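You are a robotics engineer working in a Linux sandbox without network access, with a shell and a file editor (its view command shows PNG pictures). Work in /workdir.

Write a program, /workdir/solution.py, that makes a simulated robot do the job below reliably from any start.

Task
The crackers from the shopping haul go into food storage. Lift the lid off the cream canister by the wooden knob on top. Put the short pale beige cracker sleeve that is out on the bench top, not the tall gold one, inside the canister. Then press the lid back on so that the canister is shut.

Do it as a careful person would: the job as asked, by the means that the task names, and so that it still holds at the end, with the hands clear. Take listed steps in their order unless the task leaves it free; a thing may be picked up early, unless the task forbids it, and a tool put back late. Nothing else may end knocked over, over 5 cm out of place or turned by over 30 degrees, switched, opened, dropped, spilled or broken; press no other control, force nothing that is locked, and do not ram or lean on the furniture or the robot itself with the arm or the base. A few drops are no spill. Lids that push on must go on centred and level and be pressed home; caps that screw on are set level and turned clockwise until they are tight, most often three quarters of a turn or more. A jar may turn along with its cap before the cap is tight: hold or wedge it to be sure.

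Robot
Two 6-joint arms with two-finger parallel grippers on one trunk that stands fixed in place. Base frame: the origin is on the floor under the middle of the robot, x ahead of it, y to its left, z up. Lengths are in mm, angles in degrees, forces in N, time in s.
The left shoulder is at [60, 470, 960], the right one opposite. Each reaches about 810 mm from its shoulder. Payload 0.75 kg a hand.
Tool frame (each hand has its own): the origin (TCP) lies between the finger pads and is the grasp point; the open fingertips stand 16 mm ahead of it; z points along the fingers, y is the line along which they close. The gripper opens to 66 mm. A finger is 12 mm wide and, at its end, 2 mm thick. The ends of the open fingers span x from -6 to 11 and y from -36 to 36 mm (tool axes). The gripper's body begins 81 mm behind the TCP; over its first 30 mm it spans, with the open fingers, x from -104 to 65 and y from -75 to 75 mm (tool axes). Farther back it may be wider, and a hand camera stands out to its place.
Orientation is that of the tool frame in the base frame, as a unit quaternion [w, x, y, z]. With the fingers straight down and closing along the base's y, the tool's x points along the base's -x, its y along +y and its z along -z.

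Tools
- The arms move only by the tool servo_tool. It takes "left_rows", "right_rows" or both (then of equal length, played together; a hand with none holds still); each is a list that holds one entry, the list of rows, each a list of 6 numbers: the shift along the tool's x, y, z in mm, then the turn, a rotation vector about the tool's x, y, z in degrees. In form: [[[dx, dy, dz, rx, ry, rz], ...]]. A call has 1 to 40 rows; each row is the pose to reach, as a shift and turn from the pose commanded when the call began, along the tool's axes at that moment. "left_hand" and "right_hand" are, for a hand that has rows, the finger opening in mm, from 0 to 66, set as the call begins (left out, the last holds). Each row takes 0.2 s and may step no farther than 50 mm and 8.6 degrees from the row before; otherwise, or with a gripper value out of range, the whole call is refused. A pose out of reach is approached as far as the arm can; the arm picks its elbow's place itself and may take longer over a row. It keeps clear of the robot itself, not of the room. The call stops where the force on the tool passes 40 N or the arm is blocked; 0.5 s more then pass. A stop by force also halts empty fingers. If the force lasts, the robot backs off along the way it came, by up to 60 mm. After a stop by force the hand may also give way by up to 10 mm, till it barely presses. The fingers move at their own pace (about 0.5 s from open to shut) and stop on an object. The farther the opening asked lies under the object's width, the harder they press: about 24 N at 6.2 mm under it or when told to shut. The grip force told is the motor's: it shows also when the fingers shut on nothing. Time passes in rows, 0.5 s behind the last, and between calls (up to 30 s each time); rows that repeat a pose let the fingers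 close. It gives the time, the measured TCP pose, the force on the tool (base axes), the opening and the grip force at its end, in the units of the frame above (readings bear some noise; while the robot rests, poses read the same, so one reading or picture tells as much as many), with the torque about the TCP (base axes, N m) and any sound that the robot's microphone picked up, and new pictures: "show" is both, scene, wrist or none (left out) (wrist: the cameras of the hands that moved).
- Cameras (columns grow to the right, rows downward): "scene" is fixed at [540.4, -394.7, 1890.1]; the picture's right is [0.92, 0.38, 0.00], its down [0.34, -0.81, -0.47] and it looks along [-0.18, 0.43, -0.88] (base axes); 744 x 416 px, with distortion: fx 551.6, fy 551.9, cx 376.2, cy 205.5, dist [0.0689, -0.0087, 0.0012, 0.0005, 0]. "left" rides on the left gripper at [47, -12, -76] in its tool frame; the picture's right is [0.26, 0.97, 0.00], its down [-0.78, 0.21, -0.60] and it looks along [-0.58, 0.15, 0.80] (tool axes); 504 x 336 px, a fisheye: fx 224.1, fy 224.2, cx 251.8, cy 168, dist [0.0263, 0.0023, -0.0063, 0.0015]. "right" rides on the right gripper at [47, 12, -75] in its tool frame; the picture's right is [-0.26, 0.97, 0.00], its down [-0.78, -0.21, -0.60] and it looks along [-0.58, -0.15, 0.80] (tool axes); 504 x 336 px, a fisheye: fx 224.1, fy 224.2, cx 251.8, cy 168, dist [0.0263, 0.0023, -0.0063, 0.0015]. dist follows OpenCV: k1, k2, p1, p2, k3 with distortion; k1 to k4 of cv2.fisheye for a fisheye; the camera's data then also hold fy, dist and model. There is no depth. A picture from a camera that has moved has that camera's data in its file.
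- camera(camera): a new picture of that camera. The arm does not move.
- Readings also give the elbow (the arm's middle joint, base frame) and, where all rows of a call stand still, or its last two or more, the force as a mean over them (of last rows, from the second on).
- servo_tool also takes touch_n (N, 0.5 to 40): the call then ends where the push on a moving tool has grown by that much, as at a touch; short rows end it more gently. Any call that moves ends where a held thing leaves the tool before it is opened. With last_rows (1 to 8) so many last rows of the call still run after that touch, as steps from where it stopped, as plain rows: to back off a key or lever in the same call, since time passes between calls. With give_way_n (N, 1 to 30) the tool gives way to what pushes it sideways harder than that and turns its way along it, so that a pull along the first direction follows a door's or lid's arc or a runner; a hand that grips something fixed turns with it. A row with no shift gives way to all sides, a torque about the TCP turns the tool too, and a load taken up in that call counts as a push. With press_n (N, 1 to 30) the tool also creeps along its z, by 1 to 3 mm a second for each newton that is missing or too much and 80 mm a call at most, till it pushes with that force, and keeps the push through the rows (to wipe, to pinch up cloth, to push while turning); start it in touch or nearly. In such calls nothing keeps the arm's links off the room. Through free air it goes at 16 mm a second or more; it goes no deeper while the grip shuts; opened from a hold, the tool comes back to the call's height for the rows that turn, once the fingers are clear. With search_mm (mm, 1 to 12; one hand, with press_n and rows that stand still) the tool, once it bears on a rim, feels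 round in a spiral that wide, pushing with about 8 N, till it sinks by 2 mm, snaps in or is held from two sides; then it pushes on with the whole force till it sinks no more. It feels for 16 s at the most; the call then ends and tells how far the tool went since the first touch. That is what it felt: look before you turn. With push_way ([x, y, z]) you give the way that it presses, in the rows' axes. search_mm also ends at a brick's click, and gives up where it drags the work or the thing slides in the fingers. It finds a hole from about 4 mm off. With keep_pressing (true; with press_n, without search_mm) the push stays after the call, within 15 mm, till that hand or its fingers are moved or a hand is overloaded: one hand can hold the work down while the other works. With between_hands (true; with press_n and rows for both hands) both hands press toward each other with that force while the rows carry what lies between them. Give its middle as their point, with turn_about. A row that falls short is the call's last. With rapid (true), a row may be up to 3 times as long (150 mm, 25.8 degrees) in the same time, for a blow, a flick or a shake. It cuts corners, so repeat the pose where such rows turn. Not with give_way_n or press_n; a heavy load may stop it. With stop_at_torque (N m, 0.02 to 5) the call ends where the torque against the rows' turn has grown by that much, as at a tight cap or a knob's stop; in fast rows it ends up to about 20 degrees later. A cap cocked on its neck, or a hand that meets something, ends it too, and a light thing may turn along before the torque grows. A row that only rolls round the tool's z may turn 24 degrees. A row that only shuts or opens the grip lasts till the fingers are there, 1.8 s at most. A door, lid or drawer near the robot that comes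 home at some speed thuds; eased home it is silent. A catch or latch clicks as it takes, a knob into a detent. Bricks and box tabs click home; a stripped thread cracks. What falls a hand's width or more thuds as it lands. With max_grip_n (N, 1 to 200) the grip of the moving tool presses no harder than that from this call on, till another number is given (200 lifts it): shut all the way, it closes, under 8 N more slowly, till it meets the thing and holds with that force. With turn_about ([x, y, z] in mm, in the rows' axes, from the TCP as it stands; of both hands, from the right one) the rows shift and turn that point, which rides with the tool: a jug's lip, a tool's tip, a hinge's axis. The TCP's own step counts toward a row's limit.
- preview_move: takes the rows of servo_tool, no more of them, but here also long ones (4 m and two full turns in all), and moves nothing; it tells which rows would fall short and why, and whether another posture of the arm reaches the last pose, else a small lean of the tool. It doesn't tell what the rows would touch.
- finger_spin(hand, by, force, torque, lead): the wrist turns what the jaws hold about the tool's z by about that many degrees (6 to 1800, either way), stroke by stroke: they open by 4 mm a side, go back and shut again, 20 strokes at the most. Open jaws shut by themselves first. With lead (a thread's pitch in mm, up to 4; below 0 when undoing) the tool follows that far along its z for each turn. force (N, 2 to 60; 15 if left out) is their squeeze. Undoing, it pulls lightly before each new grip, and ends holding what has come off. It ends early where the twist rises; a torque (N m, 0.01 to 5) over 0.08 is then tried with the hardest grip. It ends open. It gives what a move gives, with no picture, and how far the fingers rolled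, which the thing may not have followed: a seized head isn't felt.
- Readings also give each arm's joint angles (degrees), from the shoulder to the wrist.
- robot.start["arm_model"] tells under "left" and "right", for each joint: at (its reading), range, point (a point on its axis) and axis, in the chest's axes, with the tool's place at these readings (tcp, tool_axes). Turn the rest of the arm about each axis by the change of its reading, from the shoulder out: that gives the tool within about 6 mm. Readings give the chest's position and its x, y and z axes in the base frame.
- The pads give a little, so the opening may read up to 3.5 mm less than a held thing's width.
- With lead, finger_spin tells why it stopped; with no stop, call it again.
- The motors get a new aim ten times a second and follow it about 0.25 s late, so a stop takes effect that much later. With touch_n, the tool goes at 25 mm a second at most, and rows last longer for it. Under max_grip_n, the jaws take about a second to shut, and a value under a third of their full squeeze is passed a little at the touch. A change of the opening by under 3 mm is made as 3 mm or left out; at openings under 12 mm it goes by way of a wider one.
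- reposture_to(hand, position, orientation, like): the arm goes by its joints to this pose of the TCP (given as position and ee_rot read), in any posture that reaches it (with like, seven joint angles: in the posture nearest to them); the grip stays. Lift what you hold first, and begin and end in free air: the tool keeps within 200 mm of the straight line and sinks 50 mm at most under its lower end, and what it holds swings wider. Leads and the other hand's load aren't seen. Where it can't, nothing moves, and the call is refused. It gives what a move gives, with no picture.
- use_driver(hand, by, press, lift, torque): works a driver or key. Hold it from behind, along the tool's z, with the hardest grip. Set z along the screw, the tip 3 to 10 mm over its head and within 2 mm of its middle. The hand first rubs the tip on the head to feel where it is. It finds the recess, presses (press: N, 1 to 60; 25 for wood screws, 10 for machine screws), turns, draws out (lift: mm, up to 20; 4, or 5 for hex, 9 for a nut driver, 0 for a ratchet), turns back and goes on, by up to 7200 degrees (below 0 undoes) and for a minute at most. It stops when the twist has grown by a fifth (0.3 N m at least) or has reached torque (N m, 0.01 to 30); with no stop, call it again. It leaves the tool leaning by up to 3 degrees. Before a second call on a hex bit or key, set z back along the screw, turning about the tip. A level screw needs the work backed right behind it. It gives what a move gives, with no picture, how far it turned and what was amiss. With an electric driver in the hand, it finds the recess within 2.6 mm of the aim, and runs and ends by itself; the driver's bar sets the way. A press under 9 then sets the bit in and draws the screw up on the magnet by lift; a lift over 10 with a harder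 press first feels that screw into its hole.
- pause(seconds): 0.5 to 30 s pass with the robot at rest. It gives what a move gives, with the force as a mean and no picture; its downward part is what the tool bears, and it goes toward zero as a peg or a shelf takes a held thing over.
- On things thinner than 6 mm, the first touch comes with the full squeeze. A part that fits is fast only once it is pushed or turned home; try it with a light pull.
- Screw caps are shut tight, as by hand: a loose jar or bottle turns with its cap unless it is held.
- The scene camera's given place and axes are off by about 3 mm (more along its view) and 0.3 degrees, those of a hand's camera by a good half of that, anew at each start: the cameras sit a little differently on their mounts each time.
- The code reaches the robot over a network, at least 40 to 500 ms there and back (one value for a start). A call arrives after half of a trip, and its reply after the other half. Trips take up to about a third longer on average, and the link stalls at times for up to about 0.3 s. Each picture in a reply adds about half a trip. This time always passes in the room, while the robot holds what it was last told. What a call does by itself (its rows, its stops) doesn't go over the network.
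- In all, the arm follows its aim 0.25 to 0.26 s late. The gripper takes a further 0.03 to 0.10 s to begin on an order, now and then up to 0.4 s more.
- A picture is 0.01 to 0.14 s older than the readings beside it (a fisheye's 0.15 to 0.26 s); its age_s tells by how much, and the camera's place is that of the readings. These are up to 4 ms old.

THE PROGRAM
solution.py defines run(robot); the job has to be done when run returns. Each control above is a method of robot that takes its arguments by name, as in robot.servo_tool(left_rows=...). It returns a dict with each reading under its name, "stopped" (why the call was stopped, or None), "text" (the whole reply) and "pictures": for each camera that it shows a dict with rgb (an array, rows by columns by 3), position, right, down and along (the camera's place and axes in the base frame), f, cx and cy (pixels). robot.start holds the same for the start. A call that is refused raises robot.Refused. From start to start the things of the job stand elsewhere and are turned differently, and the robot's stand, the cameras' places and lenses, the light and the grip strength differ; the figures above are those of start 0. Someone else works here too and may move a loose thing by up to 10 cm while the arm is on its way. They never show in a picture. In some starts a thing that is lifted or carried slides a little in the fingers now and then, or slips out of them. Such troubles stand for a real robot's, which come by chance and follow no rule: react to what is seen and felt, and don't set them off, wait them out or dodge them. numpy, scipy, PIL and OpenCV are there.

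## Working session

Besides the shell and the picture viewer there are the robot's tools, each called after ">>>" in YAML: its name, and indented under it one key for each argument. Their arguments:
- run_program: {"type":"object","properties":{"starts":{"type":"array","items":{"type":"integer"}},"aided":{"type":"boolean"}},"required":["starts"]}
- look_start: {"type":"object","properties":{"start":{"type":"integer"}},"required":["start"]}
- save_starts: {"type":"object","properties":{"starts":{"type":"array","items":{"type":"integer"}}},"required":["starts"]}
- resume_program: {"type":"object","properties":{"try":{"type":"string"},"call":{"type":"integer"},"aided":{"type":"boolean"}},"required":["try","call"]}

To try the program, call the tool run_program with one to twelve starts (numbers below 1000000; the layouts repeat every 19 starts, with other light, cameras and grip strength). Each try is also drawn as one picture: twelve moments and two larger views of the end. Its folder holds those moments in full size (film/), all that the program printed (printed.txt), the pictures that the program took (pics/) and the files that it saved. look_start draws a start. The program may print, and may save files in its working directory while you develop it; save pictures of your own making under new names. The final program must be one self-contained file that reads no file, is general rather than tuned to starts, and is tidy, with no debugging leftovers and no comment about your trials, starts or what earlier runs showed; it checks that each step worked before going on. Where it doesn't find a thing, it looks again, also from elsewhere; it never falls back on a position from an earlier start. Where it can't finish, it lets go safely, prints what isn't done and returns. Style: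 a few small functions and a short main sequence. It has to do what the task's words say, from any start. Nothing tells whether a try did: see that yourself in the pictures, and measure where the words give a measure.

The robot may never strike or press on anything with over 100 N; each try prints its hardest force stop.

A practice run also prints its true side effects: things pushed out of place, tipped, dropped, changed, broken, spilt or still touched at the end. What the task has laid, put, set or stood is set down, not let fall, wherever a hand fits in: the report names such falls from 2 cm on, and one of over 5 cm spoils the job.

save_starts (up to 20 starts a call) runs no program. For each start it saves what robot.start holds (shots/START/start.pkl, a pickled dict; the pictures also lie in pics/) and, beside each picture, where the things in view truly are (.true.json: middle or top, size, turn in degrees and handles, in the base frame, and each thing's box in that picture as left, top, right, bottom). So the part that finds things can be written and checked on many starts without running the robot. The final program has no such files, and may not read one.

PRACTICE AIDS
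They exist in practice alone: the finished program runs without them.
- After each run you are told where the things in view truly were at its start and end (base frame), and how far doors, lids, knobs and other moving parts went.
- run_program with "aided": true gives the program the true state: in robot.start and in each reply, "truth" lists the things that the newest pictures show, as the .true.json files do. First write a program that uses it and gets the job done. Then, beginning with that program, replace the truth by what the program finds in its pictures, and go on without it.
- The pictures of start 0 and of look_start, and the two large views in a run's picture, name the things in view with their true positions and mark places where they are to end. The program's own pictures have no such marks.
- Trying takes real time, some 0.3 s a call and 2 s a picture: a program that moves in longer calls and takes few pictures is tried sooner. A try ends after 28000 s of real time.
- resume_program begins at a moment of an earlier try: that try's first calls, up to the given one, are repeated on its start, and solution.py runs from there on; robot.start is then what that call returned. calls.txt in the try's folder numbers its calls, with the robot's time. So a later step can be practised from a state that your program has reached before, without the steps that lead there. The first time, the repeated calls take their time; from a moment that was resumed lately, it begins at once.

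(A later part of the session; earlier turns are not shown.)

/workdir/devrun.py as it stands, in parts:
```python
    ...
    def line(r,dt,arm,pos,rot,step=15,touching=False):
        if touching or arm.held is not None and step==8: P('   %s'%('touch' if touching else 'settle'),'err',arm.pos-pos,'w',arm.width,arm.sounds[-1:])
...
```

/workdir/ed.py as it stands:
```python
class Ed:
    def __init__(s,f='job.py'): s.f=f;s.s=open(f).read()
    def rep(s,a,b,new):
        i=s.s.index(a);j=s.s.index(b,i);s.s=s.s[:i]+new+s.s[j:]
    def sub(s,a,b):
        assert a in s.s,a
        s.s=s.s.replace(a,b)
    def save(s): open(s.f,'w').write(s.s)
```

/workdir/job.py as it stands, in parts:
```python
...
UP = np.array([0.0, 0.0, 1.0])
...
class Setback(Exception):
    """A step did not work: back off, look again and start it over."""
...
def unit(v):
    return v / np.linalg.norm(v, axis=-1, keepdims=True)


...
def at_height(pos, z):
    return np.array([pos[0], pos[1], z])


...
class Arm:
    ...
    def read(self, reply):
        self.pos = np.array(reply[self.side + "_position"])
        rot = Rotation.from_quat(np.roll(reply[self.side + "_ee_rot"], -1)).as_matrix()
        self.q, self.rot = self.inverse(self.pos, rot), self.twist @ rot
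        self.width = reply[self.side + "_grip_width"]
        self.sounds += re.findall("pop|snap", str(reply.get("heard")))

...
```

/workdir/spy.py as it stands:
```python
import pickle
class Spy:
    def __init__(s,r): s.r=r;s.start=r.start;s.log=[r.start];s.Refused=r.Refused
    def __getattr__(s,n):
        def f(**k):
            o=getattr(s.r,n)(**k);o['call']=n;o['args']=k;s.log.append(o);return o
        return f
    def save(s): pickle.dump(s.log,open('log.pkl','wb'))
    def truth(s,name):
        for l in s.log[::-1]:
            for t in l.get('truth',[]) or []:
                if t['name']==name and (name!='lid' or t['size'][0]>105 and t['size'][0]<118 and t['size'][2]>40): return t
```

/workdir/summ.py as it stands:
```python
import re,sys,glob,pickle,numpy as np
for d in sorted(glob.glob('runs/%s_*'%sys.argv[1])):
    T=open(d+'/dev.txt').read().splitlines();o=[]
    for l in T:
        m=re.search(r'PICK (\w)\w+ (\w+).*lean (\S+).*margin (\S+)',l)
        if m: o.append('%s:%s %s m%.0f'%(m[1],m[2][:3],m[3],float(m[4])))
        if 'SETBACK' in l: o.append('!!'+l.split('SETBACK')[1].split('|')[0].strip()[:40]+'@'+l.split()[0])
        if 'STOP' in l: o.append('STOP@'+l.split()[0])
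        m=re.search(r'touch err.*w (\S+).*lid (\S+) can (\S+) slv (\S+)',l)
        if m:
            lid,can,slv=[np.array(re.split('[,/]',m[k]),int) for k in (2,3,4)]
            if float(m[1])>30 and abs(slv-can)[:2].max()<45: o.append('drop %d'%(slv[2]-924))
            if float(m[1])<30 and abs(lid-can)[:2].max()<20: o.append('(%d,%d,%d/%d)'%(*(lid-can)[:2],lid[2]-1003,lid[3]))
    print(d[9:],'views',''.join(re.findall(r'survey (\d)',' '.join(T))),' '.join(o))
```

```bash
cd /workdir && python summ.py 022 | sed 's/views [0-9]*//' ; python seatlog.py 022; grep -B3 STOP runs/022_start49/dev.txt | cut -c1-220
```

```text
start44  r:lid 32+0 m22 r:lid 32+0 m22 (0,0,3/0) (0,0,0/1) r:lid 32+0 m22 r:lid 32+0 m22 (1,1,12/2) (1,1,39/3) (0,0,6/3) (0,0,0/1) r:lid 32+0 m22 r:lid 32+0 m22 (-1,0,4/1) (0,0,0/1) r:lid 32+0 m22 r:lid 32+0 m22 (0,1,5/6) (0,2,1/2) r:lid 32+0 m22 r:lid 32+0 m22 (1,-1,4/5) (0,0,0/1)
start49  r:lid 32+0 m22 r:lid 32+0 m22 (2,-1,5/7) (0,0,0/1) r:lid 32+0 m22 r:lid 32+0 m22 (-1,-1,4/6) (-1,-1,0/1) r:lid 32+0 m22 r:lid 32+0 m22 (2,0,4/6) (1,1,1/2) r:lid 32+0 m22 r:lid 32+0 m22 STOP@315 !!the right arm was stopped in row 8 (righ@315 r:lid 32+0 m22 (4,3,12/3) (5,3,33/5) (-1,1,5/4) (-1,1,0/1) r:lid 32+0 m22 r:lid 32+0 m22 STOP@442 !!the right arm was stopped in row 7 (righ@442 r:lid 32+0 m22 STOP@475 !!the right arm was stopped in row 9 (righ@475 r:lid 32+0 m22 STOP@507 !!the right arm was stopped in row 21 (rig@507 r:lid 32+0 m22 (6,-2,12/4) (6,-2,37/4) (4,0,9/7) (2,0,1/2)
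start55  r:lid 40+0 m22 r:lid 40+0 m22 (2,1,12/2) (3,1,36/3) (2,1,12/3) (3,0,36/4) (0,0,4/0) (0,0,0/0) r:lid 40+0 m22 r:lid 40+0 m22 (0,0,2/0) (0,0,0/0) r:lid 40+0 m22 r:lid 40+0 m22 (-1,4,14/0) (-2,5,35/1) (-1,7,12/4) (0,7,34/5) (0,5,10/7) (1,5,32/8) !!the lid did not snap home@279 (0,-2,42/14) r:lid 40+0 m22 (0,0,5/0) (0,0,0/0) r:lid 40+0 m22 r:lid 40+0 m22 (-4,1,13/2) (-4,2,37/1) (-1,1,10/4) (-1,1,37/3) (2,0,9/5) (1,0,38/5) !!the lid did not snap home@432 (-3,-3,43/3) r:lid 40+0 m22 (-1,0,6/0) (0,0,0/0) r:lid 40+0 m21 r:lid 40+0 m22 (0,0,3/0) (0,0,0/0)
start56  r:lid 32+0 m22 r:lid 32+0 m22 (0,1,2/0) (0,0,0/0) r:lid 32+0 m22 r:lid 32+0 m22 (0,3,13/2) (-1,3,36/2) (1,1,5/7) (1,1,0/1) r:lid 32+0 m22 r:lid 32+0 m22 (0,-3,13/1) (-1,-3,36/0) (0,-1,3/4) (0,0,0/1) r:lid 32+0 m22 r:lid 32+0 m22 (-2,4,14/0) (-1,3,35/1) (-3,5,13/1) (-3,6,37/1) (-2,5,14/1) (-2,5,37/2) !!the lid did not snap home@367 (-5,-1,43/4) r:lid 32+0 m22 (0,0,1/0) (0,0,0/0) r:lid 32+0 m22 r:lid 32+0 m22 (1,1,9/2) (0,0,1/1) (0,0,0/0)
022_start44 72 before [-1.  1. 21.] 0 after [0. 0. 3.] 0 vis dz 1.9 tilt 0.4 high 2.2 ez -0.7 snap@0
022_start44 152 before [ 0. -1. 24.] 3 after [ 1.  1. 10.] 2 vis dz 11.3 tilt 3.1 high 14.3 ez 5.4 snap@3
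022_start44 159 before [-1. -1. 22.] 3 after [0. 0. 6.] 3 vis dz 5.1 tilt 1.9 high 6.9 ez 0.6 snap@0
022_start44 243 before [-2. -1. 20.] 1 after [-1.  0.  4.] 1 vis dz 3.3 tilt 0.9 high 4.2 ez 0.8 snap@0
022_start44 326 before [-1.  2. 20.] 1 after [0. 1. 5.] 6 vis dz 4.9 tilt 5.4 high 10.1 ez 1.1 snap@0
022_start44 409 before [-1. -3. 21.] 1 after [ 1. -1.  4.] 5 vis dz 3.2 tilt 5.1 high 8.1 ez -0.1 snap@0
022_start49 71 before [ 1. -1. 20.] 1 after [ 2. -1.  4.] 7 vis dz 4.9 tilt 6.7 high 11.4 ez 1.7 snap@0
022_start49 153 before [-1. -1. 22.] 0 after [-1. -1.  4.] 6 vis dz 3.6 tilt 5.3 high 8.6 ez 0.9 snap@0
022_start49 242 before [ 1.  2. 20.] 1 after [2. 0. 3.] 6 vis dz 3.8 tilt 5.9 high 9.5 ez 1.1 snap@0
022_start49 359 before [ 3.  2. 21.] 0 after [ 4.  3. 11.] 3 vis dz 11.6 tilt 3.8 high 15.2 ez 8.8 snap@3
022_start49 367 before [ 0.  1. 22.] 4 after [-1.  1.  5.] 4 vis dz 4.8 tilt 3.7 high 8.4 ez 0.6 snap@0
022_start49 550 before [ 2. -2. 21.] 1 after [ 6. -2. 12.] 4 vis dz 11.7 tilt 4.0 high 15.6 ez 8.5 snap@3
022_start49 561 before [ 2.  1. 20.] 0 after [4. 0. 8.] 7 vis dz -6.2 tilt 4.3 high -2.1 ez 5.5 snap@0
022_start55 75 before [ 1.  0. 21.] 0 after [ 2.  1. 11.] 2 vis dz 11.5 tilt 2.7 high 14.1 ez 8.3 snap@3
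022_start55 83 before [ 1.  0. 20.] 0 after [ 2.  1. 11.] 3 vis dz 11.3 tilt 3.0 high 14.1 ez 8.2 snap@3
022_start55 92 before [ 1.  0. 22.] 0 after [0. 0. 4.] 0 vis dz 3.3 tilt 0.2 high 3.5 ez 0.6 snap@0
022_start55 172 before [ 0.  1. 21.] 0 after [0. 0. 2.] 0 vis dz 1.6 tilt 0.4 high 2.0 ez -1.3 snap@0
022_start55 257 before [ 1.  2. 19.] 1 after [-1.  4. 13.] 0 vis dz 13.4 tilt 0.1 high 13.5 ez 10.0 snap@3
022_start55 265 before [-1.  5. 22.] 0 after [-1.  7. 11.] 4 vis dz 11.4 tilt 4.0 high 15.3 ez 8.0 snap@3
022_start55 276 before [ 1.  4. 23.] 1 after [ 0.  5. 10.] 7 vis dz 8.9 tilt 7.0 high 15.6 ez 6.0 snap@2
022_start55 327 before [ 0.  0. 21.] 0 after [0. 0. 5.] 0 vis dz 4.3 tilt 0.2 high 4.5 ez 1.2 snap@0
022_start55 415 before [-3.  1. 19.] 1 after [-4.  1. 12.] 2 vis dz 11.9 tilt 2.1 high 13.9 ez 8.9 snap@3
022_start55 422 before [-2.  1. 21.] 1 after [-1.  1.  9.] 4 vis dz 9.8 tilt 4.1 high 13.7 ez 6.9 snap@3
022_start55 429 before [ 1.  0. 21.] 0 after [2. 0. 8.] 5 vis dz 9.0 tilt 4.8 high 13.6 ez 5.1 snap@2
022_start55 481 before [ 0.  0. 21.] 0 after [-1.  0.  6.] 0 vis dz 5.4 tilt 0.1 high 5.5 ez 2.1 snap@0
022_start55 562 before [-1.  1. 20.] 0 after [0. 0. 3.] 0 vis dz 2.2 tilt 0.4 high 2.6 ez -0.3 snap@0
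022_start56 75 before [ 1.  0. 20.] 0 after [0. 1. 2.] 0 vis dz 1.3 tilt 0.2 high 1.5 ez -1.5 snap@0
022_start56 159 before [ 0.  2. 22.] 0 after [ 0.  3. 12.] 2 vis dz 11.2 tilt 1.7 high 12.8 ez 8.0 snap@3
022_start56 167 before [ 1.  1. 21.] 0 after [1. 1. 5.] 7 vis dz 3.9 tilt 6.9 high 10.5 ez 1.1 snap@0
022_start56 253 before [ 0. -1. 20.] 0 after [ 0. -3. 13.] 1 vis dz 12.6 tilt 0.8 high 13.4 ez 9.8 snap@3
022_start56 264 before [ 0. -3. 22.] 0 after [ 0. -1.  3.] 4 vis dz 2.0 tilt 3.7 high 5.5 ez -1.0 snap@0
022_start56 346 before [-1.  3. 21.] 0 after [-2.  4. 13.] 0 vis dz 13.3 tilt 0.4 high 13.7 ez 10.4 snap@3
022_start56 357 before [-2.  4. 21.] 0 after [-3.  5. 13.] 1 vis dz 12.3 tilt 0.9 high 13.2 ez 9.0 snap@3
022_start56 364 before [-2.  4. 20.] 0 after [-2.  5. 14.] 1 vis dz 12.3 tilt 0.6 high 12.9 ez 9.2 snap@2
022_start56 417 before [-1. -1. 20.] 0 after [0. 0. 1.] 0 vis dz 0.3 tilt 0.2 high 0.5 ez -2.6 snap@0
022_start56 503 before [ 1.  1. 20.] 0 after [1. 1. 9.] 2 vis dz 7.9 tilt 1.6 high 9.5 ez 5.1 snap@1
309    see lid [ 411.1 -354.8  852.9] r[-0.6 -0.5 -0. ] 1.00/0.82 tcp [ 403.  -350.9  897.8] q2 122  | lid 406,-346,882/0 can 400,-153,927/0 slv 381,55,920/0
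312    see lid [ 410.9 -355.8  853. ] r[-0.   0.1 -0. ] 1.00/0.83 tcp [ 403.9 -355.3  896.9] q2 121  | lid 406,-347,882/0 can 400,-153,927/0 slv 381,55,920/0
314    held lid [ 411.4 -354.6  853.3] r[ 0.1  0.2 -0. ] 1.00/0.51 in hand [-18.3  -0.9  42.8] w 19.6  | lid 407,-346,882/0 can 400,-153,927/0 slv 381,55,920/0
315 STOP stopped in row 8 (right hand): the held thing left the tool; the comma q2 117  | lid 411,-347,882/0 can 400,-153,927/0 slv 381,55,920/0
--
436    see lid [ 403.3 -351.3  851.6] r[ 0.1  0.1 -0. ] 1.00/0.87 tcp [ 397.7 -351.2  941.8] q2 118  | lid 400,-344,882/0 can 401,-155,927/0 slv 381,55,920/0
439    see lid [ 406.2 -352.1  853.1] r[-0.6 -0.4 -0. ] 1.00/0.83 tcp [ 398.2 -350.4  897.3] q2 122  | lid 401,-343,882/0 can 401,-155,927/0 slv 381,55,920/0
441    held lid [ 406.5 -350.8  852.9] r[ 0.1  0.3 -0. ] 1.00/0.51 in hand [-18.1   0.1  43.5] w 19.9  | lid 402,-342,882/0 can 401,-155,927/0 slv 381,55,920/0
442 STOP stopped in row 7 (right hand): the held thing left the tool; the comma q2 119  | lid 403,-343,882/0 can 401,-155,927/0 slv 381,55,920/0
--
469    see lid [ 405.7 -350.3  851.8] r[ 0.1  0.2 -0. ] 1.00/0.87 tcp [ 400.3 -349.1  940.8] q2 117  | lid 403,-343,882/0 can 401,-155,927/0 slv 381,55,920/0
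472    see lid [ 408.7 -351.5  853.2] r[-0.7 -0.5 -0. ] 1.00/0.82 tcp [ 401.2 -349.6  897.2] q2 122  | lid 404,-342,882/0 can 401,-155,927/0 slv 381,55,920/0
474    held lid [ 409.4 -349.5  852.7] r[ 0.1  0.3 -0. ] 1.00/0.51 in hand [-18.5  -0.1  43.5] w 19.9  | lid 405,-341,882/0 can 401,-155,927/0 slv 381,55,920/0
475 STOP stopped in row 9 (right hand): the held thing left the tool; the comma q2 116  | lid 406,-345,882/0 can 401,-155,927/0 slv 381,55,920/0
--
501    see lid [ 408.8 -352.6  852. ] r[0.1 0.2 0. ] 0.97/0.86 tcp [ 403.7 -353.8  940.6] q2 117  | lid 406,-345,882/0 can 401,-155,927/0 slv 381,55,920/0
504    see lid [ 411.9 -353.6  853.1] r[-0.6 -0.3  0. ] 1.00/0.83 tcp [ 403.1 -351.9  897. ] q2 121  | lid 407,-344,882/0 can 401,-155,927/0 slv 381,55,920/0
506    held lid [ 412.7 -351.9  852.7] r[0.  0.3 0. ] 1.00/0.53 in hand [-17.   -0.3  44.2] w 19.9  | lid 408,-343,882/0 can 401,-155,927/0 slv 381,55,920/0
507 STOP stopped in row 21 (right hand): the held thing left the tool; the comm q2 104  | lid 407,-371,882/0 can 401,-155,927/0 slv 381,55,920/0
```

```bash
cd /workdir && cat > griplog.py <<'E'
import sys,glob,pickle,numpy as np,re
np.set_printoptions(precision=1,suppress=True,linewidth=200)
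R=[]
for pat in sys.argv[1:]:
  for d in sorted(glob.glob('runs/%s*'%pat)):
    T=open(d+'/dev.txt').read().splitlines()
    L=pickle.load(open(d+'/log.pkl','rb'))
    for k,l in enumerate(T):
        if 'PICK' in l and ' lid ' in l.split('|')[0]:
            lean=np.radians(float(re.search(r'lean (\d+)',l)[1]));seq=[]
            for x in T[k+1:]:
                if 'PICK' in x or 'touch' in x or 'survey' in x: break
                if 'held lid' in x:
                    m=re.findall(r'\[(.*?)\]',x);p=np.array(m[0].split(),float);h=np.array(m[2].split(),float)
                    kn=h+38.8*np.array([np.sin(lean),0,-np.cos(lean)])
                    if not seq: z=p[2];i=int(x.split()[0]);side=l.split()[2];F=L[i-1][side+'_finger_force'];w=L[i-1][side+'_grip_width']
                    seq.append(kn)
                if 'left the tool' in x: seq.append('SLIP');break
            if seq: R.append(('can' if z>930 else 'bench',seq[0][2],d[5:],int(np.degrees(lean)+.5),seq[0],F,w,seq[1] if len(seq)>1 else None))
for r in sorted(R,key=lambda r:r[:2]): print(r[0],r[2],r[3],r[4],'F',r[5],'w',r[6],'->',r[7] if isinstance(r[7],str) or r[7] is None else r[7]-r[4])
E
python griplog.py 021 022
```

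```text
bench 022_start44 32 [ 4.8 -2.3  6.4] F 31.3 w 19.6 -> [ 0.2 -0.4 -0.2]
bench 021_start53 40 [ 1.9 -0.4  7.1] F 23.2 w 20.1 -> [ 0.3  0.5 -0.3]
bench 022_start44 32 [ 3.9 -2.3  7.3] F 31.0 w 19.6 -> [-0.2 -0.4 -0.2]
bench 021_start45 40 [ 3.4 -2.   7.4] F 32.8 w 19.8 -> [0.4 0.5 0.1]
bench 021_start51 40 [1.1 0.2 7.4] F 33.6 w 19.5 -> [ 0.1  0.5 -0.4]
bench 022_start56 32 [0.5 1.5 7.7] F 32.7 w 19.8 -> [ 0.3 -0.2 -0.2]
bench 022_start56 32 [1.4 1.5 7.7] F 32.5 w 19.8 -> [-4.1 -1.3  7.3]
bench 021_start41 40 [-0.8 -1.5  7.8] F 22.0 w 20.0 -> [0.3 0.1 0.7]
bench 021_start47 40 [ 2.3 -2.1  7.8] F 22.7 w 19.9 -> [ 0.3 -0.4  0. ]
bench 022_start55 40 [ 1.8 -0.5  7.8] F 32.9 w 20.0 -> [0.3 0.  0.3]
bench 022_start44 32 [ 4.7 -2.8  7.8] F 31.3 w 19.6 -> [ 0.   0.3 -0.6]
bench 021_start44 32 [ 1.  -2.5  7.9] F 30.8 w 19.6 -> [0.2 0.3 0. ]
bench 021_start53 40 [ 2.6 -0.2  8. ] F 23.3 w 20.1 -> SLIP
bench 022_start55 40 [ 1.8 -0.8  8. ] F 33.4 w 20.0 -> [ 0.1  0.3 -0.1]
bench 021_start46 32 [1.4 0.6 8. ] F 27.7 w 19.4 -> [ 2.9 -0.2  2.8]
bench 021_start54 32 [ 2.4 -0.3  8. ] F 26.1 w 19.7 -> [-0.1 -0.3  0.1]
bench 021_start48 32 [1.7 1.6 8.1] F 22.2 w 19.0 -> [ 0.2 -0.4  0. ]
bench 022_start56 32 [0.3 1.9 8.1] F 32.8 w 19.8 -> [ 0.1 -0.5 -0.2]
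bench 022_start56 32 [2.9 1.4 8.2] F 32.8 w 19.5 -> [0.2 0.1 0.4]
bench 022_start56 32 [1.1 1.4 8.2] F 33.0 w 19.5 -> [-2.2 -0.3  3.7]
bench 022_start56 32 [2.2 1.  8.3] F 32.3 w 19.5 -> [ 0.3  0.  -0.1]
bench 021_start44 32 [ 0.6 -2.7  8.5] F 30.9 w 19.6 -> [ 0.4 -0.1  0. ]
bench 021_start44 32 [ 3.5 -2.5  8.6] F 31.2 w 19.6 -> SLIP
bench 022_start55 40 [ 2.4 -0.8  8.8] F 33.1 w 20.0 -> [-0.1 -0.2  0.4]
bench 022_start44 32 [ 2.  -2.9  8.8] F 31.3 w 19.6 -> [0.2 0.  0.6]
bench 022_start55 40 [ 3.1 -0.9  8.9] F 33.1 w 20.0 -> [ 0.2  0.4 -0.1]
bench 022_start44 32 [ 0.3 -2.5  9. ] F 30.7 w 19.8 -> [ 0.2 -0.5  0.2]
bench 022_start55 40 [ 3.3 -0.8  9.1] F 33.2 w 20.0 -> [0.5 0.3 0.3]
bench 022_start55 40 [ 3.1 -0.3  9.2] F 33.3 w 20.0 -> [ 0.2  0.1 -0.3]
bench 022_start55 40 [ 3.8 -0.6  9.8] F 33.4 w 20.0 -> [0.5 0.2 0. ]
bench 022_start49 32 [ 2.3 -0.9  9.9] F 32.6 w 19.6 -> SLIP
bench 021_start50 32 [ 3.8  0.7 10.6] F 32.7 w 19.9 -> [ 0.2 -0.4  0.2]
bench 022_start49 32 [ 2.5  0.1 10.6] F 32.4 w 19.9 -> SLIP
bench 022_start49 32 [ 2.1 -0.1 10.6] F 33.1 w 19.9 -> SLIP
bench 022_start49 32 [ 3.1 -0.5 10.6] F 33.2 w 19.5 -> [ 0.1 -0.3  0.3]
bench 022_start49 32 [ 3.4 -0.5 10.9] F 33.3 w 19.6 -> [ 0.4 -0.2  0.2]
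bench 022_start49 32 [ 3.2 -0.4 11. ] F 33.0 w 19.5 -> [ 0.2 -0.3 -0.4]
bench 022_start49 32 [ 3.4 -0.7 11. ] F 33.1 w 19.6 -> [0.2 0.1 0. ]
bench 022_start49 32 [ 3.6 -0.3 11.3] F 33.0 w 19.9 -> SLIP
bench 021_start49 32 [ 3.4  0.1 11.4] F 32.4 w 19.5 -> [0.  0.  0.2]
bench 022_start49 32 [ 3.8 -0.1 11.4] F 33.2 w 19.5 -> [ 0.1 -0.2  0. ]
bench 021_start52 32 [ 0.8 -2.8 11.9] F 26.2 w 19.5 -> [0.4 0.  0.2]
bench 021_start52 32 [ 2.2 -2.8 12.6] F 26.3 w 19.7 -> SLIP
can 021_start47 40 [ 0.6 -2.4  6.8] F 23.5 w 19.9 -> [0.4 0.2 0.3]
can 021_start53 40 [ 3.4 -0.3  6.8] F 22.9 w 20.1 -> [0.1 0.2 0.6]
can 022_start44 32 [ 2.  -2.9  6.8] F 31.2 w 19.6 -> [0.  0.1 0.1]
can 021_start45 40 [ 2.9 -1.2  7.2] F 33.3 w 19.8 -> [-0.7  1.   0.6]
can 022_start44 32 [ 1.  -2.9  7.2] F 31.3 w 19.6 -> [ 0.2 -0.1  0. ]
can 021_start44 32 [ 3.  -3.1  7.5] F 30.7 w 19.6 -> [0.  0.2 0.6]
can 022_start44 32 [ 0.6 -3.1  7.5] F 30.9 w 19.6 -> [-0.1 -0.3  0. ]
can 022_start44 32 [ 1.4 -3.7  7.5] F 31.1 w 19.6 -> [0.  0.3 0.2]
can 022_start55 40 [ 1.2 -0.8  7.6] F 33.3 w 20.0 -> [-0.1  0.3  0.4]
can 022_start55 40 [ 1.7 -0.6  7.7] F 32.7 w 19.7 -> [-0.4  0.1  0.5]
can 022_start56 32 [ 1.7 -0.4  7.7] F 33.3 w 20.1 -> [-0.1  0.1  0.2]
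can 022_start55 40 [ 1.9 -0.4  8.1] F 32.5 w 20.0 -> [ 0.3 -0.2  0.4]
can 021_start48 32 [1.5 2.7 8.2] F 22.1 w 19.2 -> [ 0.2 -0.3  0.1]
can 022_start44 32 [ 4.6 -3.3  8.2] F 31.3 w 19.6 -> [-0.9 -2.9  1.5]
can 022_start56 32 [1.6 0.2 8.3] F 33.3 w 19.5 -> [ 0.  -0.6  0.6]
can 021_start46 32 [0.8 0.3 8.4] F 28.5 w 19.9 -> [-0.1  0.   0.4]
can 022_start56 32 [ 2.7 -0.1  8.4] F 32.5 w 19.5 -> [-0.3  0.   0.3]
can 021_start50 32 [ 0.5 -0.3  8.6] F 33.3 w 19.9 -> [0.3 0.  0.3]
can 022_start55 40 [ 2.  -0.7  8.8] F 32.8 w 20.0 -> [-0.1 -0.4 -0.1]
can 022_start55 40 [ 2.4 -0.5  8.9] F 32.7 w 20.0 -> [-0.3  0.1  0.1]
can 022_start56 32 [ 2.4 -0.5  9.1] F 32.7 w 19.5 -> [ 0.5 -0.2 -0.1]
can 021_start51 40 [ 2.8 -0.1  9.3] F 32.7 w 20.0 -> [-0.1  0.1  0.2]
can 021_start49 32 [ 1.  -1.8  9.4] F 32.8 w 19.8 -> [ 0.  -0.8  0.8]
can 021_start54 32 [ 2.3 -1.2  9.5] F 25.9 w 20.0 -> [ 0.  -0.2  0.1]
can 021_start41 40 [ 0.7 -1.4  9.6] F 22.0 w 20.2 -> [0.1 0.1 0.2]
can 022_start49 32 [ 0.9 -1.7  9.6] F 32.5 w 19.8 -> [-0.5 -4.1  1.2]
can 022_start49 32 [ 0.9 -1.5  9.7] F 33.2 w 19.9 -> [-0.6 -2.5  0.2]
can 022_start56 32 [ 1.5 -0.2  9.7] F 33.3 w 19.5 -> [-0.2  0.   0.3]
can 022_start49 32 [ 1.1 -1.2  9.8] F 33.1 w 19.9 -> [-0.5 -1.2  0. ]
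can 022_start49 32 [ 1.  -1.4 10.2] F 32.4 w 19.9 -> [0.  0.1 0.3]
can 022_start49 32 [ 1.8 -1.4 10.2] F 32.8 w 19.9 -> [-0.1 -1.7  0.6]
can 021_start52 32 [-0.5 -1.5 10.7] F 26.7 w 20.0 -> [ 0.2 -0.3  0.7]
```

```bash
cd /workdir && python - <<'E'
import re,numpy as np,pickle
for d in ('022_start56','021_start46'):
    T=open(f'runs/{d}/dev.txt').read().splitlines()
    L=pickle.load(open(f'runs/{d}/log.pkl','rb'))
    for l in T:
        if 'PICK' in l and 'lid' in l.split('|')[0]: print(l[:40],end=': ');n=0
        if 'held lid' in l and n<4:
            i=int(l.split()[0]);t=re.search(r'\| lid (\S+)',l)[1];z=int(re.split('[,/]',t)[2])
            print('%s dz%.0f/%s'%(re.search(r'in hand (\[.*?\])',l)[1].replace('  ',' '),L[i]['right_position'][2]-z,t.split('/')[1]),end=' ');n+=1
        if 'survey' in l and n: print();n=0
E
grep -n "held lid\|PICK\|touch" runs/022_start49/dev.txt | tail -22 | cut -c1-200
```

```text
151:397    held lid [ 400.2 -157.4  973.7] r[-0.3 -0.1  0. ] 0.97/0.42 in hand [-18.8  -1.4  43.1] w 19.9  | lid 400,-155,1003/0 can 400,-155,928/0 slv 381,55,920/0
152:401    held lid [ 397.3 -341.9  867.3] r[0.8 2.8 0.3] 1.00/0.53 in hand [-18.9  -3.1  43.7] w 19.7  | lid 398,-348,893/3 can 401,-155,927/0 slv 381,55,920/0
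153:402    touch err [3.3 2.9 7.8] w 19.7 ['pop']  | lid 404,-346,882/0 can 401,-155,927/0 slv 381,55,920/0
159:428 PICK right lid az -4 lean 32+0 swing 0 margin 22.0 goal [ 398.6 -149.   981. ]  | lid 400,-344,882/0 can 401,-155,927/0 slv 381,55,920/0
164:441    held lid [ 406.5 -350.8  852.9] r[ 0.1  0.3 -0. ] 1.00/0.51 in hand [-18.1   0.1  43.5] w 19.9  | lid 402,-342,882/0 can 401,-155,927/0 slv 381,55,920/0
171:462 PICK right lid az -4 lean 32+0 swing 0 margin 22.0 goal [ 398.8 -148.8  981. ]  | lid 403,-343,882/0 can 401,-155,927/0 slv 381,55,920/0
176:474    held lid [ 409.4 -349.5  852.7] r[ 0.1  0.3 -0. ] 1.00/0.51 in hand [-18.5  -0.1  43.5] w 19.9  | lid 405,-341,882/0 can 401,-155,927/0 slv 381,55,920/0
183:495 PICK right lid az -4 lean 32+0 swing 0 margin 22.0 goal [ 398.7 -148.8  981. ]  | lid 406,-345,882/0 can 401,-155,927/0 slv 381,55,920/0
188:506    held lid [ 412.7 -351.9  852.7] r[0.  0.3 0. ] 1.00/0.53 in hand [-17.   -0.3  44.2] w 19.9  | lid 408,-343,882/0 can 401,-155,927/0 slv 381,55,920/0
195:525 PICK right lid az -8 lean 32+0 swing 0 margin 22.0 goal [ 398.7 -148.8  981. ]  | lid 407,-371,882/0 can 401,-155,927/0 slv 381,55,920/0
200:539    held lid [ 412.3 -376.5  853. ] r[ 0.1  0.3 -0. ] 1.00/0.52 in hand [-17.5  -0.5  43.5] w 19.5  | lid 408,-368,882/0 can 401,-155,927/0 slv 381,55,920/0
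201:541    held lid [ 411.9 -377.7 1017.2] r[-0.3  0.7 -1.1] 1.00/0.52 in hand [-17.4  -0.8  43.8] w 19.5  | lid 411,-372,1048/1 can 401,-155,927/0 slv 381,55,920/0
202:543    held lid [ 303.7 -265.6 1017.9] r[-0.4  0.4 -0.6] 1.00/0.53 in hand [-17.5  -0.5  43.6] w 19.5  | lid 299,-256,1046/0 can 401,-155,927/0 slv 381,55,920/0
204:545    held lid [ 403.5 -163.9 1014.8] r[-0.5  0.2 -1.5] 0.98/0.53 in hand [-17.7  -0.6  43.9] w 19.5  | lid 400,-154,1043/0 can 401,-155,927/0 slv 381,55,920/0
208:550    touch err [ 5.3 -0.2  8.5] w 19.5 []  | lid 407,-157,1015/4 can 401,-155,927/0 slv 381,55,920/0
209:551    held lid [ 409.8 -165.9  987. ] r[ 1.4  3.8 -2. ] 0.98/0.52 in hand [-20.3  -0.5  42.2] w 19.5  | lid 407,-157,1015/4 can 401,-155,927/0 slv 381,55,920/0
210:552    held lid [ 409.7 -165.8  986.9] r[ 1.3  4.  -2. ] 1.00/0.51 in hand [-20.4  -0.5  42.2] w 19.5  | lid 407,-157,1015/4 can 401,-155,927/0 slv 381,55,920/0
211:553    touch err [ 0.  -0.2 -0.2] w 19.5 []  | lid 407,-157,1040/4 can 401,-155,927/0 slv 381,55,920/0
212:554    held lid [ 409.1 -166.  1011.5] r[ 1.1  5.  -1.8] 0.98/0.51 in hand [-20.1  -0.6  42. ] w 19.5  | lid 407,-157,1040/4 can 401,-155,927/0 slv 381,55,920/0
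218:561    touch err [2.5 0.1 5.5] w 19.5 []  | lid 404,-156,1012/7 can 400,-156,928/1 slv 381,55,920/0
219:562    held lid [ 412.3 -165.6  969.1] r[-1.5  4.  -0.7] 0.80/0.53 in hand [-29.7  -0.9  53.4] w 19.5  | lid 403,-156,1009/7 can 401,-156,927/0 slv 381,55,920/0
220:563    touch err [2.3 0.8 5.6] w 19.5 ['snap']  | lid 405,-155,1004/2 can 403,-155,928/1 slv 381,55,920/0Traceback (most recent call last):
  File "<stdin>", line 10, in <module>
NameError: name 'n' is not defined. Did you mean: 'np'?
```

```bash
cd /workdir && python - <<'E'
import re,numpy as np,pickle
for d in ('022_start56','021_start46'):
    T=open(f'runs/{d}/dev.txt').read().splitlines();n=9
    L=pickle.load(open(f'runs/{d}/log.pkl','rb'))
    for l in T:
        if 'PICK' in l and 'lid' in l.split('|')[0]: print();print(l[:20],end=': ');n=0
        if 'held lid' in l and n<5:
            i=int(l.split()[0]);t=re.search(r'\| lid (\S+)',l)[1];z=int(re.split('[,/]',t)[2])
            print('%d %s %s dz%.0f/%s'%(i,re.search(r'in hand (\[.*?\])',l)[1].replace('  ',' '),re.search(r'(\d\.\d\d)/',l)[1],L[i]['right_position'][2]-z,t.split('/')[1]),end='; ');n+=1
E
```

```text
 10 PICK right lid a: Traceback (most recent call last):
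  File "<stdin>", line 9, in <module>
KeyError: 'right_position'
```

```bash
cd /workdir && python - <<'E'
import re,numpy as np,pickle
for d in ('022_start56','021_start46'):
    T=open(f'runs/{d}/dev.txt').read().splitlines();n=9
    L=pickle.load(open(f'runs/{d}/log.pkl','rb'))
    for l in T:
        if 'PICK' in l and 'lid' in l.split('|')[0]: print();print(l[:4],end=': ');n=0
        if 'held lid' in l and n<4:
            i=j=int(l.split()[0]);t=re.search(r'\| lid (\S+)',l)[1];z=int(re.split('[,/]',t)[2])
            while 'right_position' not in L[j]: j-=1
            print('%d %s %s dz%.0f/%s'%(i,re.search(r'in hand (\[.*?\])',l)[1].replace('  ',' '),re.search(r'(\d\.\d\d)/',l)[1],L[j]['right_position'][2]-z,t.split('/')[1]),end='; ');n+=1
E
```

```text
 10 : 22 [-19.  0.2 41.2] 0.99 dz23/0; 26 [-19.  -0.4 41.8] 0.98 dz24/1; 
 53 : 65 [-20.3  1.9 41. ] 1.00 dz20/0; 67 [-20.2  1.4 40.8] 1.00 dz19/1; 69 [-20.4  1.1 40.5] 1.00 dz18/1; 71 [-20.5  1.4 40.8] 0.98 dz18/1; 
 93 : 106 [-18.2 -0.5 42. ] 1.00 dz23/0; 110 [-17.7 -0.7 41.9] 1.00 dz23/1; 
138 : 149 [-18.4  1.  41.2] 1.00 dz19/0; 151 [-18.1  1.  41.1] 0.98 dz18/1; 153 [-18.3  0.8 40.9] 1.00 dz18/1; 155 [-18.6  0.8 41.3] 1.00 dz18/0; 
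185 : 197 [-17.9 -0.1 41.3] 1.00 dz23/0; 201 [-18.2 -0.1 41.6] 1.00 dz23/0; 
228 : 240 [-20.1  1.5 40.6] 1.00 dz19/0; 242 [-19.8  1.3 40.4] 1.00 dz18/1; 244 [-19.7  1.3 40.7] 1.00 dz18/1; 246 [-19.5  1.3 40.9] 1.00 dz18/1; 
282 : 291 [-18.9 -0.4 40.6] 0.94 dz23/0; 295 [-19.  -0.3 40.8] 1.00 dz23/1; 
322 : 334 [-17.7  1.4 41.1] 1.00 dz19/0; 336 [-17.5  1.5 41.5] 1.00 dz18/0; 338 [-17.7  1.2 41.4] 1.00 dz18/0; 340 [-17.7  1.2 41.5] 1.00 dz18/1; 
392 : 404 [-19.5  1.4 41.1] 1.00 dz20/0; 406 [-21.7  1.1 44.8] 0.98 dz23/0; 408 [-21.9  1.2 44.2] 0.96 dz22/0; 410 [-22.  1.4 44.6] 1.00 dz23/1; 
435 : 447 [-19.1 -0.2 42.6] 0.99 dz25/0; 451 [-19.3 -0.2 42.9] 1.00 dz25/1; 
478 : 490 [-19.2  1.5 40.6] 1.00 dz19/0; 492 [-23.3  0.2 47.9] 1.00 dz27/1; 494 [-23.2 -0.1 48.1] 1.00 dz26/1; 496 [-23.  0.2 48.4] 1.00 dz26/1; 
 11 : 22 [-19.8  0.3 41.3] 1.00 dz20/0; 26 [-19.9  0.3 41.7] 1.00 dz18/2; 
123 : 136 [-19.2  0.6 40.9] 1.00 dz23/0; 138 [-16.3  0.4 43.7] 1.00 dz25/5; 140 [-16.2  0.6 43.4] 1.00 dz26/5; 142 [-15.6  0.4 43.8] 1.00 dz26/7; 
```

```bash
cd /workdir && cat > slvlog.py <<'E'
import re,numpy as np,sys,glob
np.set_printoptions(precision=0,suppress=True,linewidth=200)
for pat in sys.argv[1:]:
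  for d in sorted(glob.glob('runs/%s*'%pat)):
    T=open(d+'/dev.txt').read().splitlines();o=[];first=None
    for l in T:
        if 'PICK' in l: first=None
        m=re.search(r'held (\w+).*in hand \[(.*?)\]',l)
        if m:
            h=np.array(m[2].split(),float)
            if first is not None and np.linalg.norm(h-first)>3: o.append('%s@%s %s'%(m[1],l.split()[0],h-first))
            first=h
    if o: print(d[5:],' '.join(o))
E
python slvlog.py 019 020 021
```

```text
019_start34 short@94 [ 2.  4. -1.] short@96 [-1. -8. -1.] short@99 [-4.  5.  2.]
019_start4 short@100 [ 0.  4. -1.] short@102 [-5. -0.  4.] short@105 [4. 1. 0.]
019_start41 short@86 [ 1.  2. -2.] short@89 [-0. -3.  1.]
019_start42 short@87 [-4.  3. -4.] short@89 [-3. -3.  1.] lid@146 [-3.  1. -2.]
019_start43 short@61 [-4. -2. -2.] lid@148 [-3. -1. -2.]
019_start44 short@72 [-1. -3. -1.] short@117 [-3. -1. -3.] short@119 [-2.  4. -3.] lid@162 [-2. -0.  6.]
021_start41 short@87 [ 0. -8. -0.] short@89 [0. 8. 2.] short@92 [ 0.  3. -1.]
021_start44 short@58 [-5.  1. -1.] short@87 [-2. -5. -2.] short@89 [-5.  7. -5.] short@92 [4. 8. 4.] lid@187 [-1. -4.  0.] lid@192 [-2. -1. -2.]
021_start45 short@60 [-3. -1. -2.] short@92 [-6.  6.  5.] short@94 [-3. -7.  1.] short@97 [ 1.  3. -1.] lid@148 [-2. -2. -2.]
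021_start46 short@58 [ 3. -2.  1.] short@91 [1. 4. 2.] short@93 [-4. -2. -1.] short@96 [-1.  1.  4.] lid@138 [ 3. -0.  3.]
021_start47 short@61 [-8. -4. -6.] short@97 [4. 1. 4.]
021_start48 short@59 [-8.  4. -4.] short@85 [ 3. -1.  1.] short@87 [-5. -0. -2.] lid@140 [-3. -1. -3.]
021_start49 short@89 [ 9. -6.  5.] short@91 [ 2. -2.  1.] short@94 [-7.  7. -8.] lid@167 [-1.  0.  5.]
021_start50 short@61 [-6. -6. -3.] short@92 [ 4. -4.  3.] short@94 [-4.  2. -2.]
021_start51 short@61 [-5. -4. -5.] short@93 [-6.  5.  8.] short@95 [-6.  0. -3.] short@98 [2. 3. 1.]
021_start52 short@60 [0. 6. 0.] short@91 [-5. -0.  6.] short@95 [-1. -2.  3.]
021_start53 short@59 [-4. -4. -4.] short@89 [ 3.  1. -2.]
021_start54 short@90 [-5.  4. -4.] short@92 [-6. -3. -3.] short@95 [-1. -3.  4.]
```

```bash
cd /workdir && python - <<'E'
import re,numpy as np,sys,glob,pickle
np.set_printoptions(precision=0,suppress=True,linewidth=200)
for pat in ('019','021'):
  for d in sorted(glob.glob('runs/%s*'%pat)):
    T=open(d+'/dev.txt').read().splitlines();L=pickle.load(open(d+'/log.pkl','rb'))
    ks=[k for k,l in enumerate(T) if 'held short' in l];k=ks[-1];i=int(T[k].split()[0]);o=[]
    for j in (i-2,i-1,i+1,i+4):
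        t={x['name']:x for x in L[j].get('truth',[])}
        if 'canister' in t and 'chicken cracker sleeve' in t:
            s=t['chicken cracker sleeve'];o.append('%s/%d'%(np.array(s['centre'])-t['canister']['centre']+[0,0,3],s['tilt']))
    est=[np.hypot(*np.array(re.findall(r'\[(.*?)\]',T[k])[1].split(),float)[:2]) for k in ks[-4:]]
    tru=[re.search(r'slv \S+/(\d+)',T[k])[1] for k in ks[-4:]]
    print(d[5:],*o,'est tilt',np.array(est),'true',*tru)
E
```

```text
019_start21 [-21.  -6. 159.]/22 [ 0.  1. 65.]/0 [ 9.  6. 26.]/1 [5. 3. 0.]/0 est tilt [ 0. 22. 22.  0.] true 0 21 23 0
019_start34 [ -3. -25. 154.]/20 [ 8. -6. 65.]/2 [10.  7. 18.]/2 [4. 1. 0.]/0 est tilt [ 1. 30. 30.  2.] true 0 21 20 2
019_start4 [-20.  11. 160.]/22 [ 5.  8. 68.]/0 [12.  7.  6.]/0 [11.  6.  0.]/0 est tilt [ 1. 21. 21.  2.] true 0 22 21 0
019_start40 [-22.  -7. 161.]/22 [ 1.  0. 68.]/0 [11.  5. 27.]/1 [9. 6. 0.]/0 est tilt [ 1. 21. 21.  2.] true 0 21 22 0
019_start41 [ -2. -10. 146.]/13 [ 4.  3. 52.]/1 [10.  9. 24.]/3 [11. 13.  0.]/0 est tilt [ 4. 16. 17.  3.] true 0 12 14 1
019_start42 [-16.   0. 162.]/22 [ 7.  0. 62.]/0 [15.  0.  7.]/0 [15.  1.  0.]/0 est tilt [ 1. 18. 17.  5.] true 1 22 22 0
019_start43 [-19.  -2. 162.]/22 [ 4.  0. 68.]/0 [14.  4. 11.]/0 [13.  3.  0.]/0 est tilt [ 1. 21. 20.  1.] true 0 22 21 0
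019_start44 [-15.  -7. 162.]/22 [ 3.  3. 69.]/1 [13.  3. 19.]/1 [14.  5.  0.]/0 est tilt [ 0. 20. 18.  4.] true 2 22 22 1
021_start41 [-27.  -2. 157.]/22 [-5.  0. 65.]/1 [ 6.  4. 21.]/1 [6. 4. 0.]/0 est tilt [ 2. 24. 24.  4.] true 0 22 21 1
021_start44 [-12.   2. 156.]/11 [ 1.  2. 66.]/1 [ 8.  9. 18.]/1 [9. 7. 0.]/0 est tilt [ 3. 14. 10.  4.] true 0 12 12 1
021_start45 [-20. -17. 159.]/21 [ 0. -5. 69.]/1 [5. 3. 7.]/1 [4. 1. 0.]/0 est tilt [ 1. 32. 29.  1.] true 0 21 22 1
021_start46 [-22.  -7. 158.]/21 [-2. -3. 64.]/1 [ 6. -4.  6.]/1 [ 6. -3.  0.]/0 est tilt [ 1. 37. 33.  2.] true 0 21 21 1
021_start47 [ -5. -10. 160.]/12 [ 5. -3. 67.]/1 [ 7.  1. 19.]/1 [10.  1.  0.]/0 est tilt [ 1. 11. 10.  3.] true 1 11 11 1
021_start48 [ -7.   1. 159.]/12 [ 7.  0. 66.]/1 [18.  2. 10.]/0 [17.  0.  0.]/0 est tilt [ 3. 18. 14.  7.] true 0 12 13 1
021_start49 [-24.  -7. 159.]/12 [ -9. -10.  69.]/0 [11.  0. 13.]/0 [11.  1.  0.]/0 est tilt [ 2. 16. 17.  1.] true 0 12 12 0
021_start50 [-12.   8. 164.]/12 [ 4.  6. 70.]/1 [13.  3. 15.]/0 [9. 3. 0.]/0 est tilt [ 4. 12. 10.  1.] true 0 12 12 1
021_start51 [-18.   2. 164.]/20 [ 7.  3. 68.]/3 [12.  8. 10.]/2 [10.  4.  0.]/0 est tilt [ 2. 23. 19.  5.] true 0 20 19 3
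021_start52 [-25.   4. 155.]/20 [ 2.  2. 60.]/2 [12.  0.  7.]/2 [10. -3.  0.]/0 est tilt [ 0. 22. 23.  0.] true 1 21 21 2
021_start53 [-20.  -4. 160.]/21 [ 4. -2. 64.]/1 [13. -2. 22.]/1 [ 6. -3.  0.]/0 est tilt [ 2. 32. 31.  2.] true 1 22 21 1
021_start54 [ -8.   7. 165.]/22 [13.  5. 61.]/2 [17. -1.  5.]/2 [16. -3.  0.]/0 est tilt [ 2. 21. 17.  4.] true 1 22 21 2
```

```bash
cd /workdir && cat > slvlog.py <<'E'
import re,numpy as np,sys,glob,pickle
np.set_printoptions(precision=0,suppress=True,linewidth=200)
for pat in sys.argv[1:]:
  for d in sorted(glob.glob('runs/%s*'%pat)):
    T=open(d+'/dev.txt').read().splitlines();L=pickle.load(open(d+'/log.pkl','rb'));o=[]
    for l in T:
        if 'PICK' in l: side=l.split()[2];o.append('|');z0=None
        if 'held' in l[:14]:
            j=int(l.split()[0]);n='slv' if 'held short' in l else 'lid'
            while side+'_position' not in L[j]: j-=1
            z=int(re.split('[,/]',re.search(r'\|.*'+n+r' (\S+)',l)[1])[2]);dz=L[j][side+'_position'][2]-z
            if z0 is None: z0=dz;o.append(n)
            else: o.append('%.0f'%(dz-z0))
    print(d[5:],*o)
E
python slvlog.py 019 021
```

```text
019_start21 | lid 3 | slv -0 | slv -3 -5 -1 | lid -1 -2 -2 -2
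019_start34 | lid 1 | slv -4 | slv -3 -1 5 | lid 0 0 -1 0
019_start4 | lid 2 | slv 0 | slv -4 5 6 | lid -0 -1 -1 -3
019_start40 | lid 2 | slv 0 | slv -1 -1 -1 | lid -2 -1 -2 -2
019_start41 | lid -4 | slv -1 | slv -1 -5 -2 | | | | lid 1 3 4 4
019_start42 | lid 3 | slv 0 | slv -5 -6 1 | lid -1 -2 -1 -2
019_start43 | lid 1 | slv 2 | slv -3 -4 -0 | lid -1 -1 0 -1
019_start44 | | lid -3 | slv -1 | | slv -2 0 1 | lid 8 7 6 6
021_start41 | lid -3 | slv 0 | slv -3 -2 1 | lid 2 2 2 3
021_start44 | lid -3 | slv 2 | slv -0 0 1 | lid | lid 2 -1 1 -0 -0 -3 -3 -4 -4 -4 -3 -5 | lid 2 -1 0 0
021_start45 | lid 2 | slv 1 | slv 8 5 7 | lid -2 -2 -0 -2
021_start46 | lid -2 | slv 0 | slv 4 4 8 | lid 2 3 3 2
021_start47 | lid -3 | slv -1 | slv 1 -0 0 | lid -0 1 2 2
021_start48 | lid 3 | slv 1 | slv -2 -1 -0 | lid -1 -1 -2 -1
021_start49 | lid 4 | slv 0 | slv -3 -3 -2 | lid -2 1 0 -0 -1 -0 -1 4
021_start50 | lid 4 | slv 0 | slv -3 -4 -1 | lid -2 -1 -1 -0
021_start51 | lid 0 | slv 0 | slv 6 10 11 | lid 1 2 0 0
021_start52 | lid 2 | slv -0 | slv -0 -0 5 | lid | lid 0 -2 -2 -2
021_start53 | lid 1 | slv 2 | slv -5 -4 0 | lid | lid 1 0 1 -0
021_start54 | lid -3 | slv -1 | slv -8 -4 4 | | lid -0 -2 -2 -1
```

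```bash
cd /workdir && python - <<'E'
from ed import Ed
e=Ed()
e.rep("            # A lid that catches tips up","        raise Setback(\"the lid did not snap home\")",'''            slant = at_height(lid.rot[:, 2], 0) + 1e-9
            goal = goal - 0.6 * unit(slant) - 20 * slant      # it tips up on the side where it catches
            arm.line(pos + UP * 36, rot, step=3, touching=True)
''')
e.sub("KNOB_IN_HAND = np.array([2.5, 0, 8]) ","KNOB_IN_HAND = np.array([2, 0, 6.5]) ")
e.save()
E
cat > solution.py <<'E'
import sys
sys.path.insert(0,'/workdir')
from devrun import run
E
sed -i "s/o.append('!!'+l.split('SETBACK')\[1\].split('|')\[0\].strip()\[:40\]/o.append('!!'+re.sub('the .* arm was stopped.*left the tool','SLIP',l.split('SETBACK')[1].split('|')[0].strip())[:40]/; s/if 'STOP' in l:/if 'STOP' in l and 'left the tool' not in l:/" summ.py
```

```text
(no output)
```

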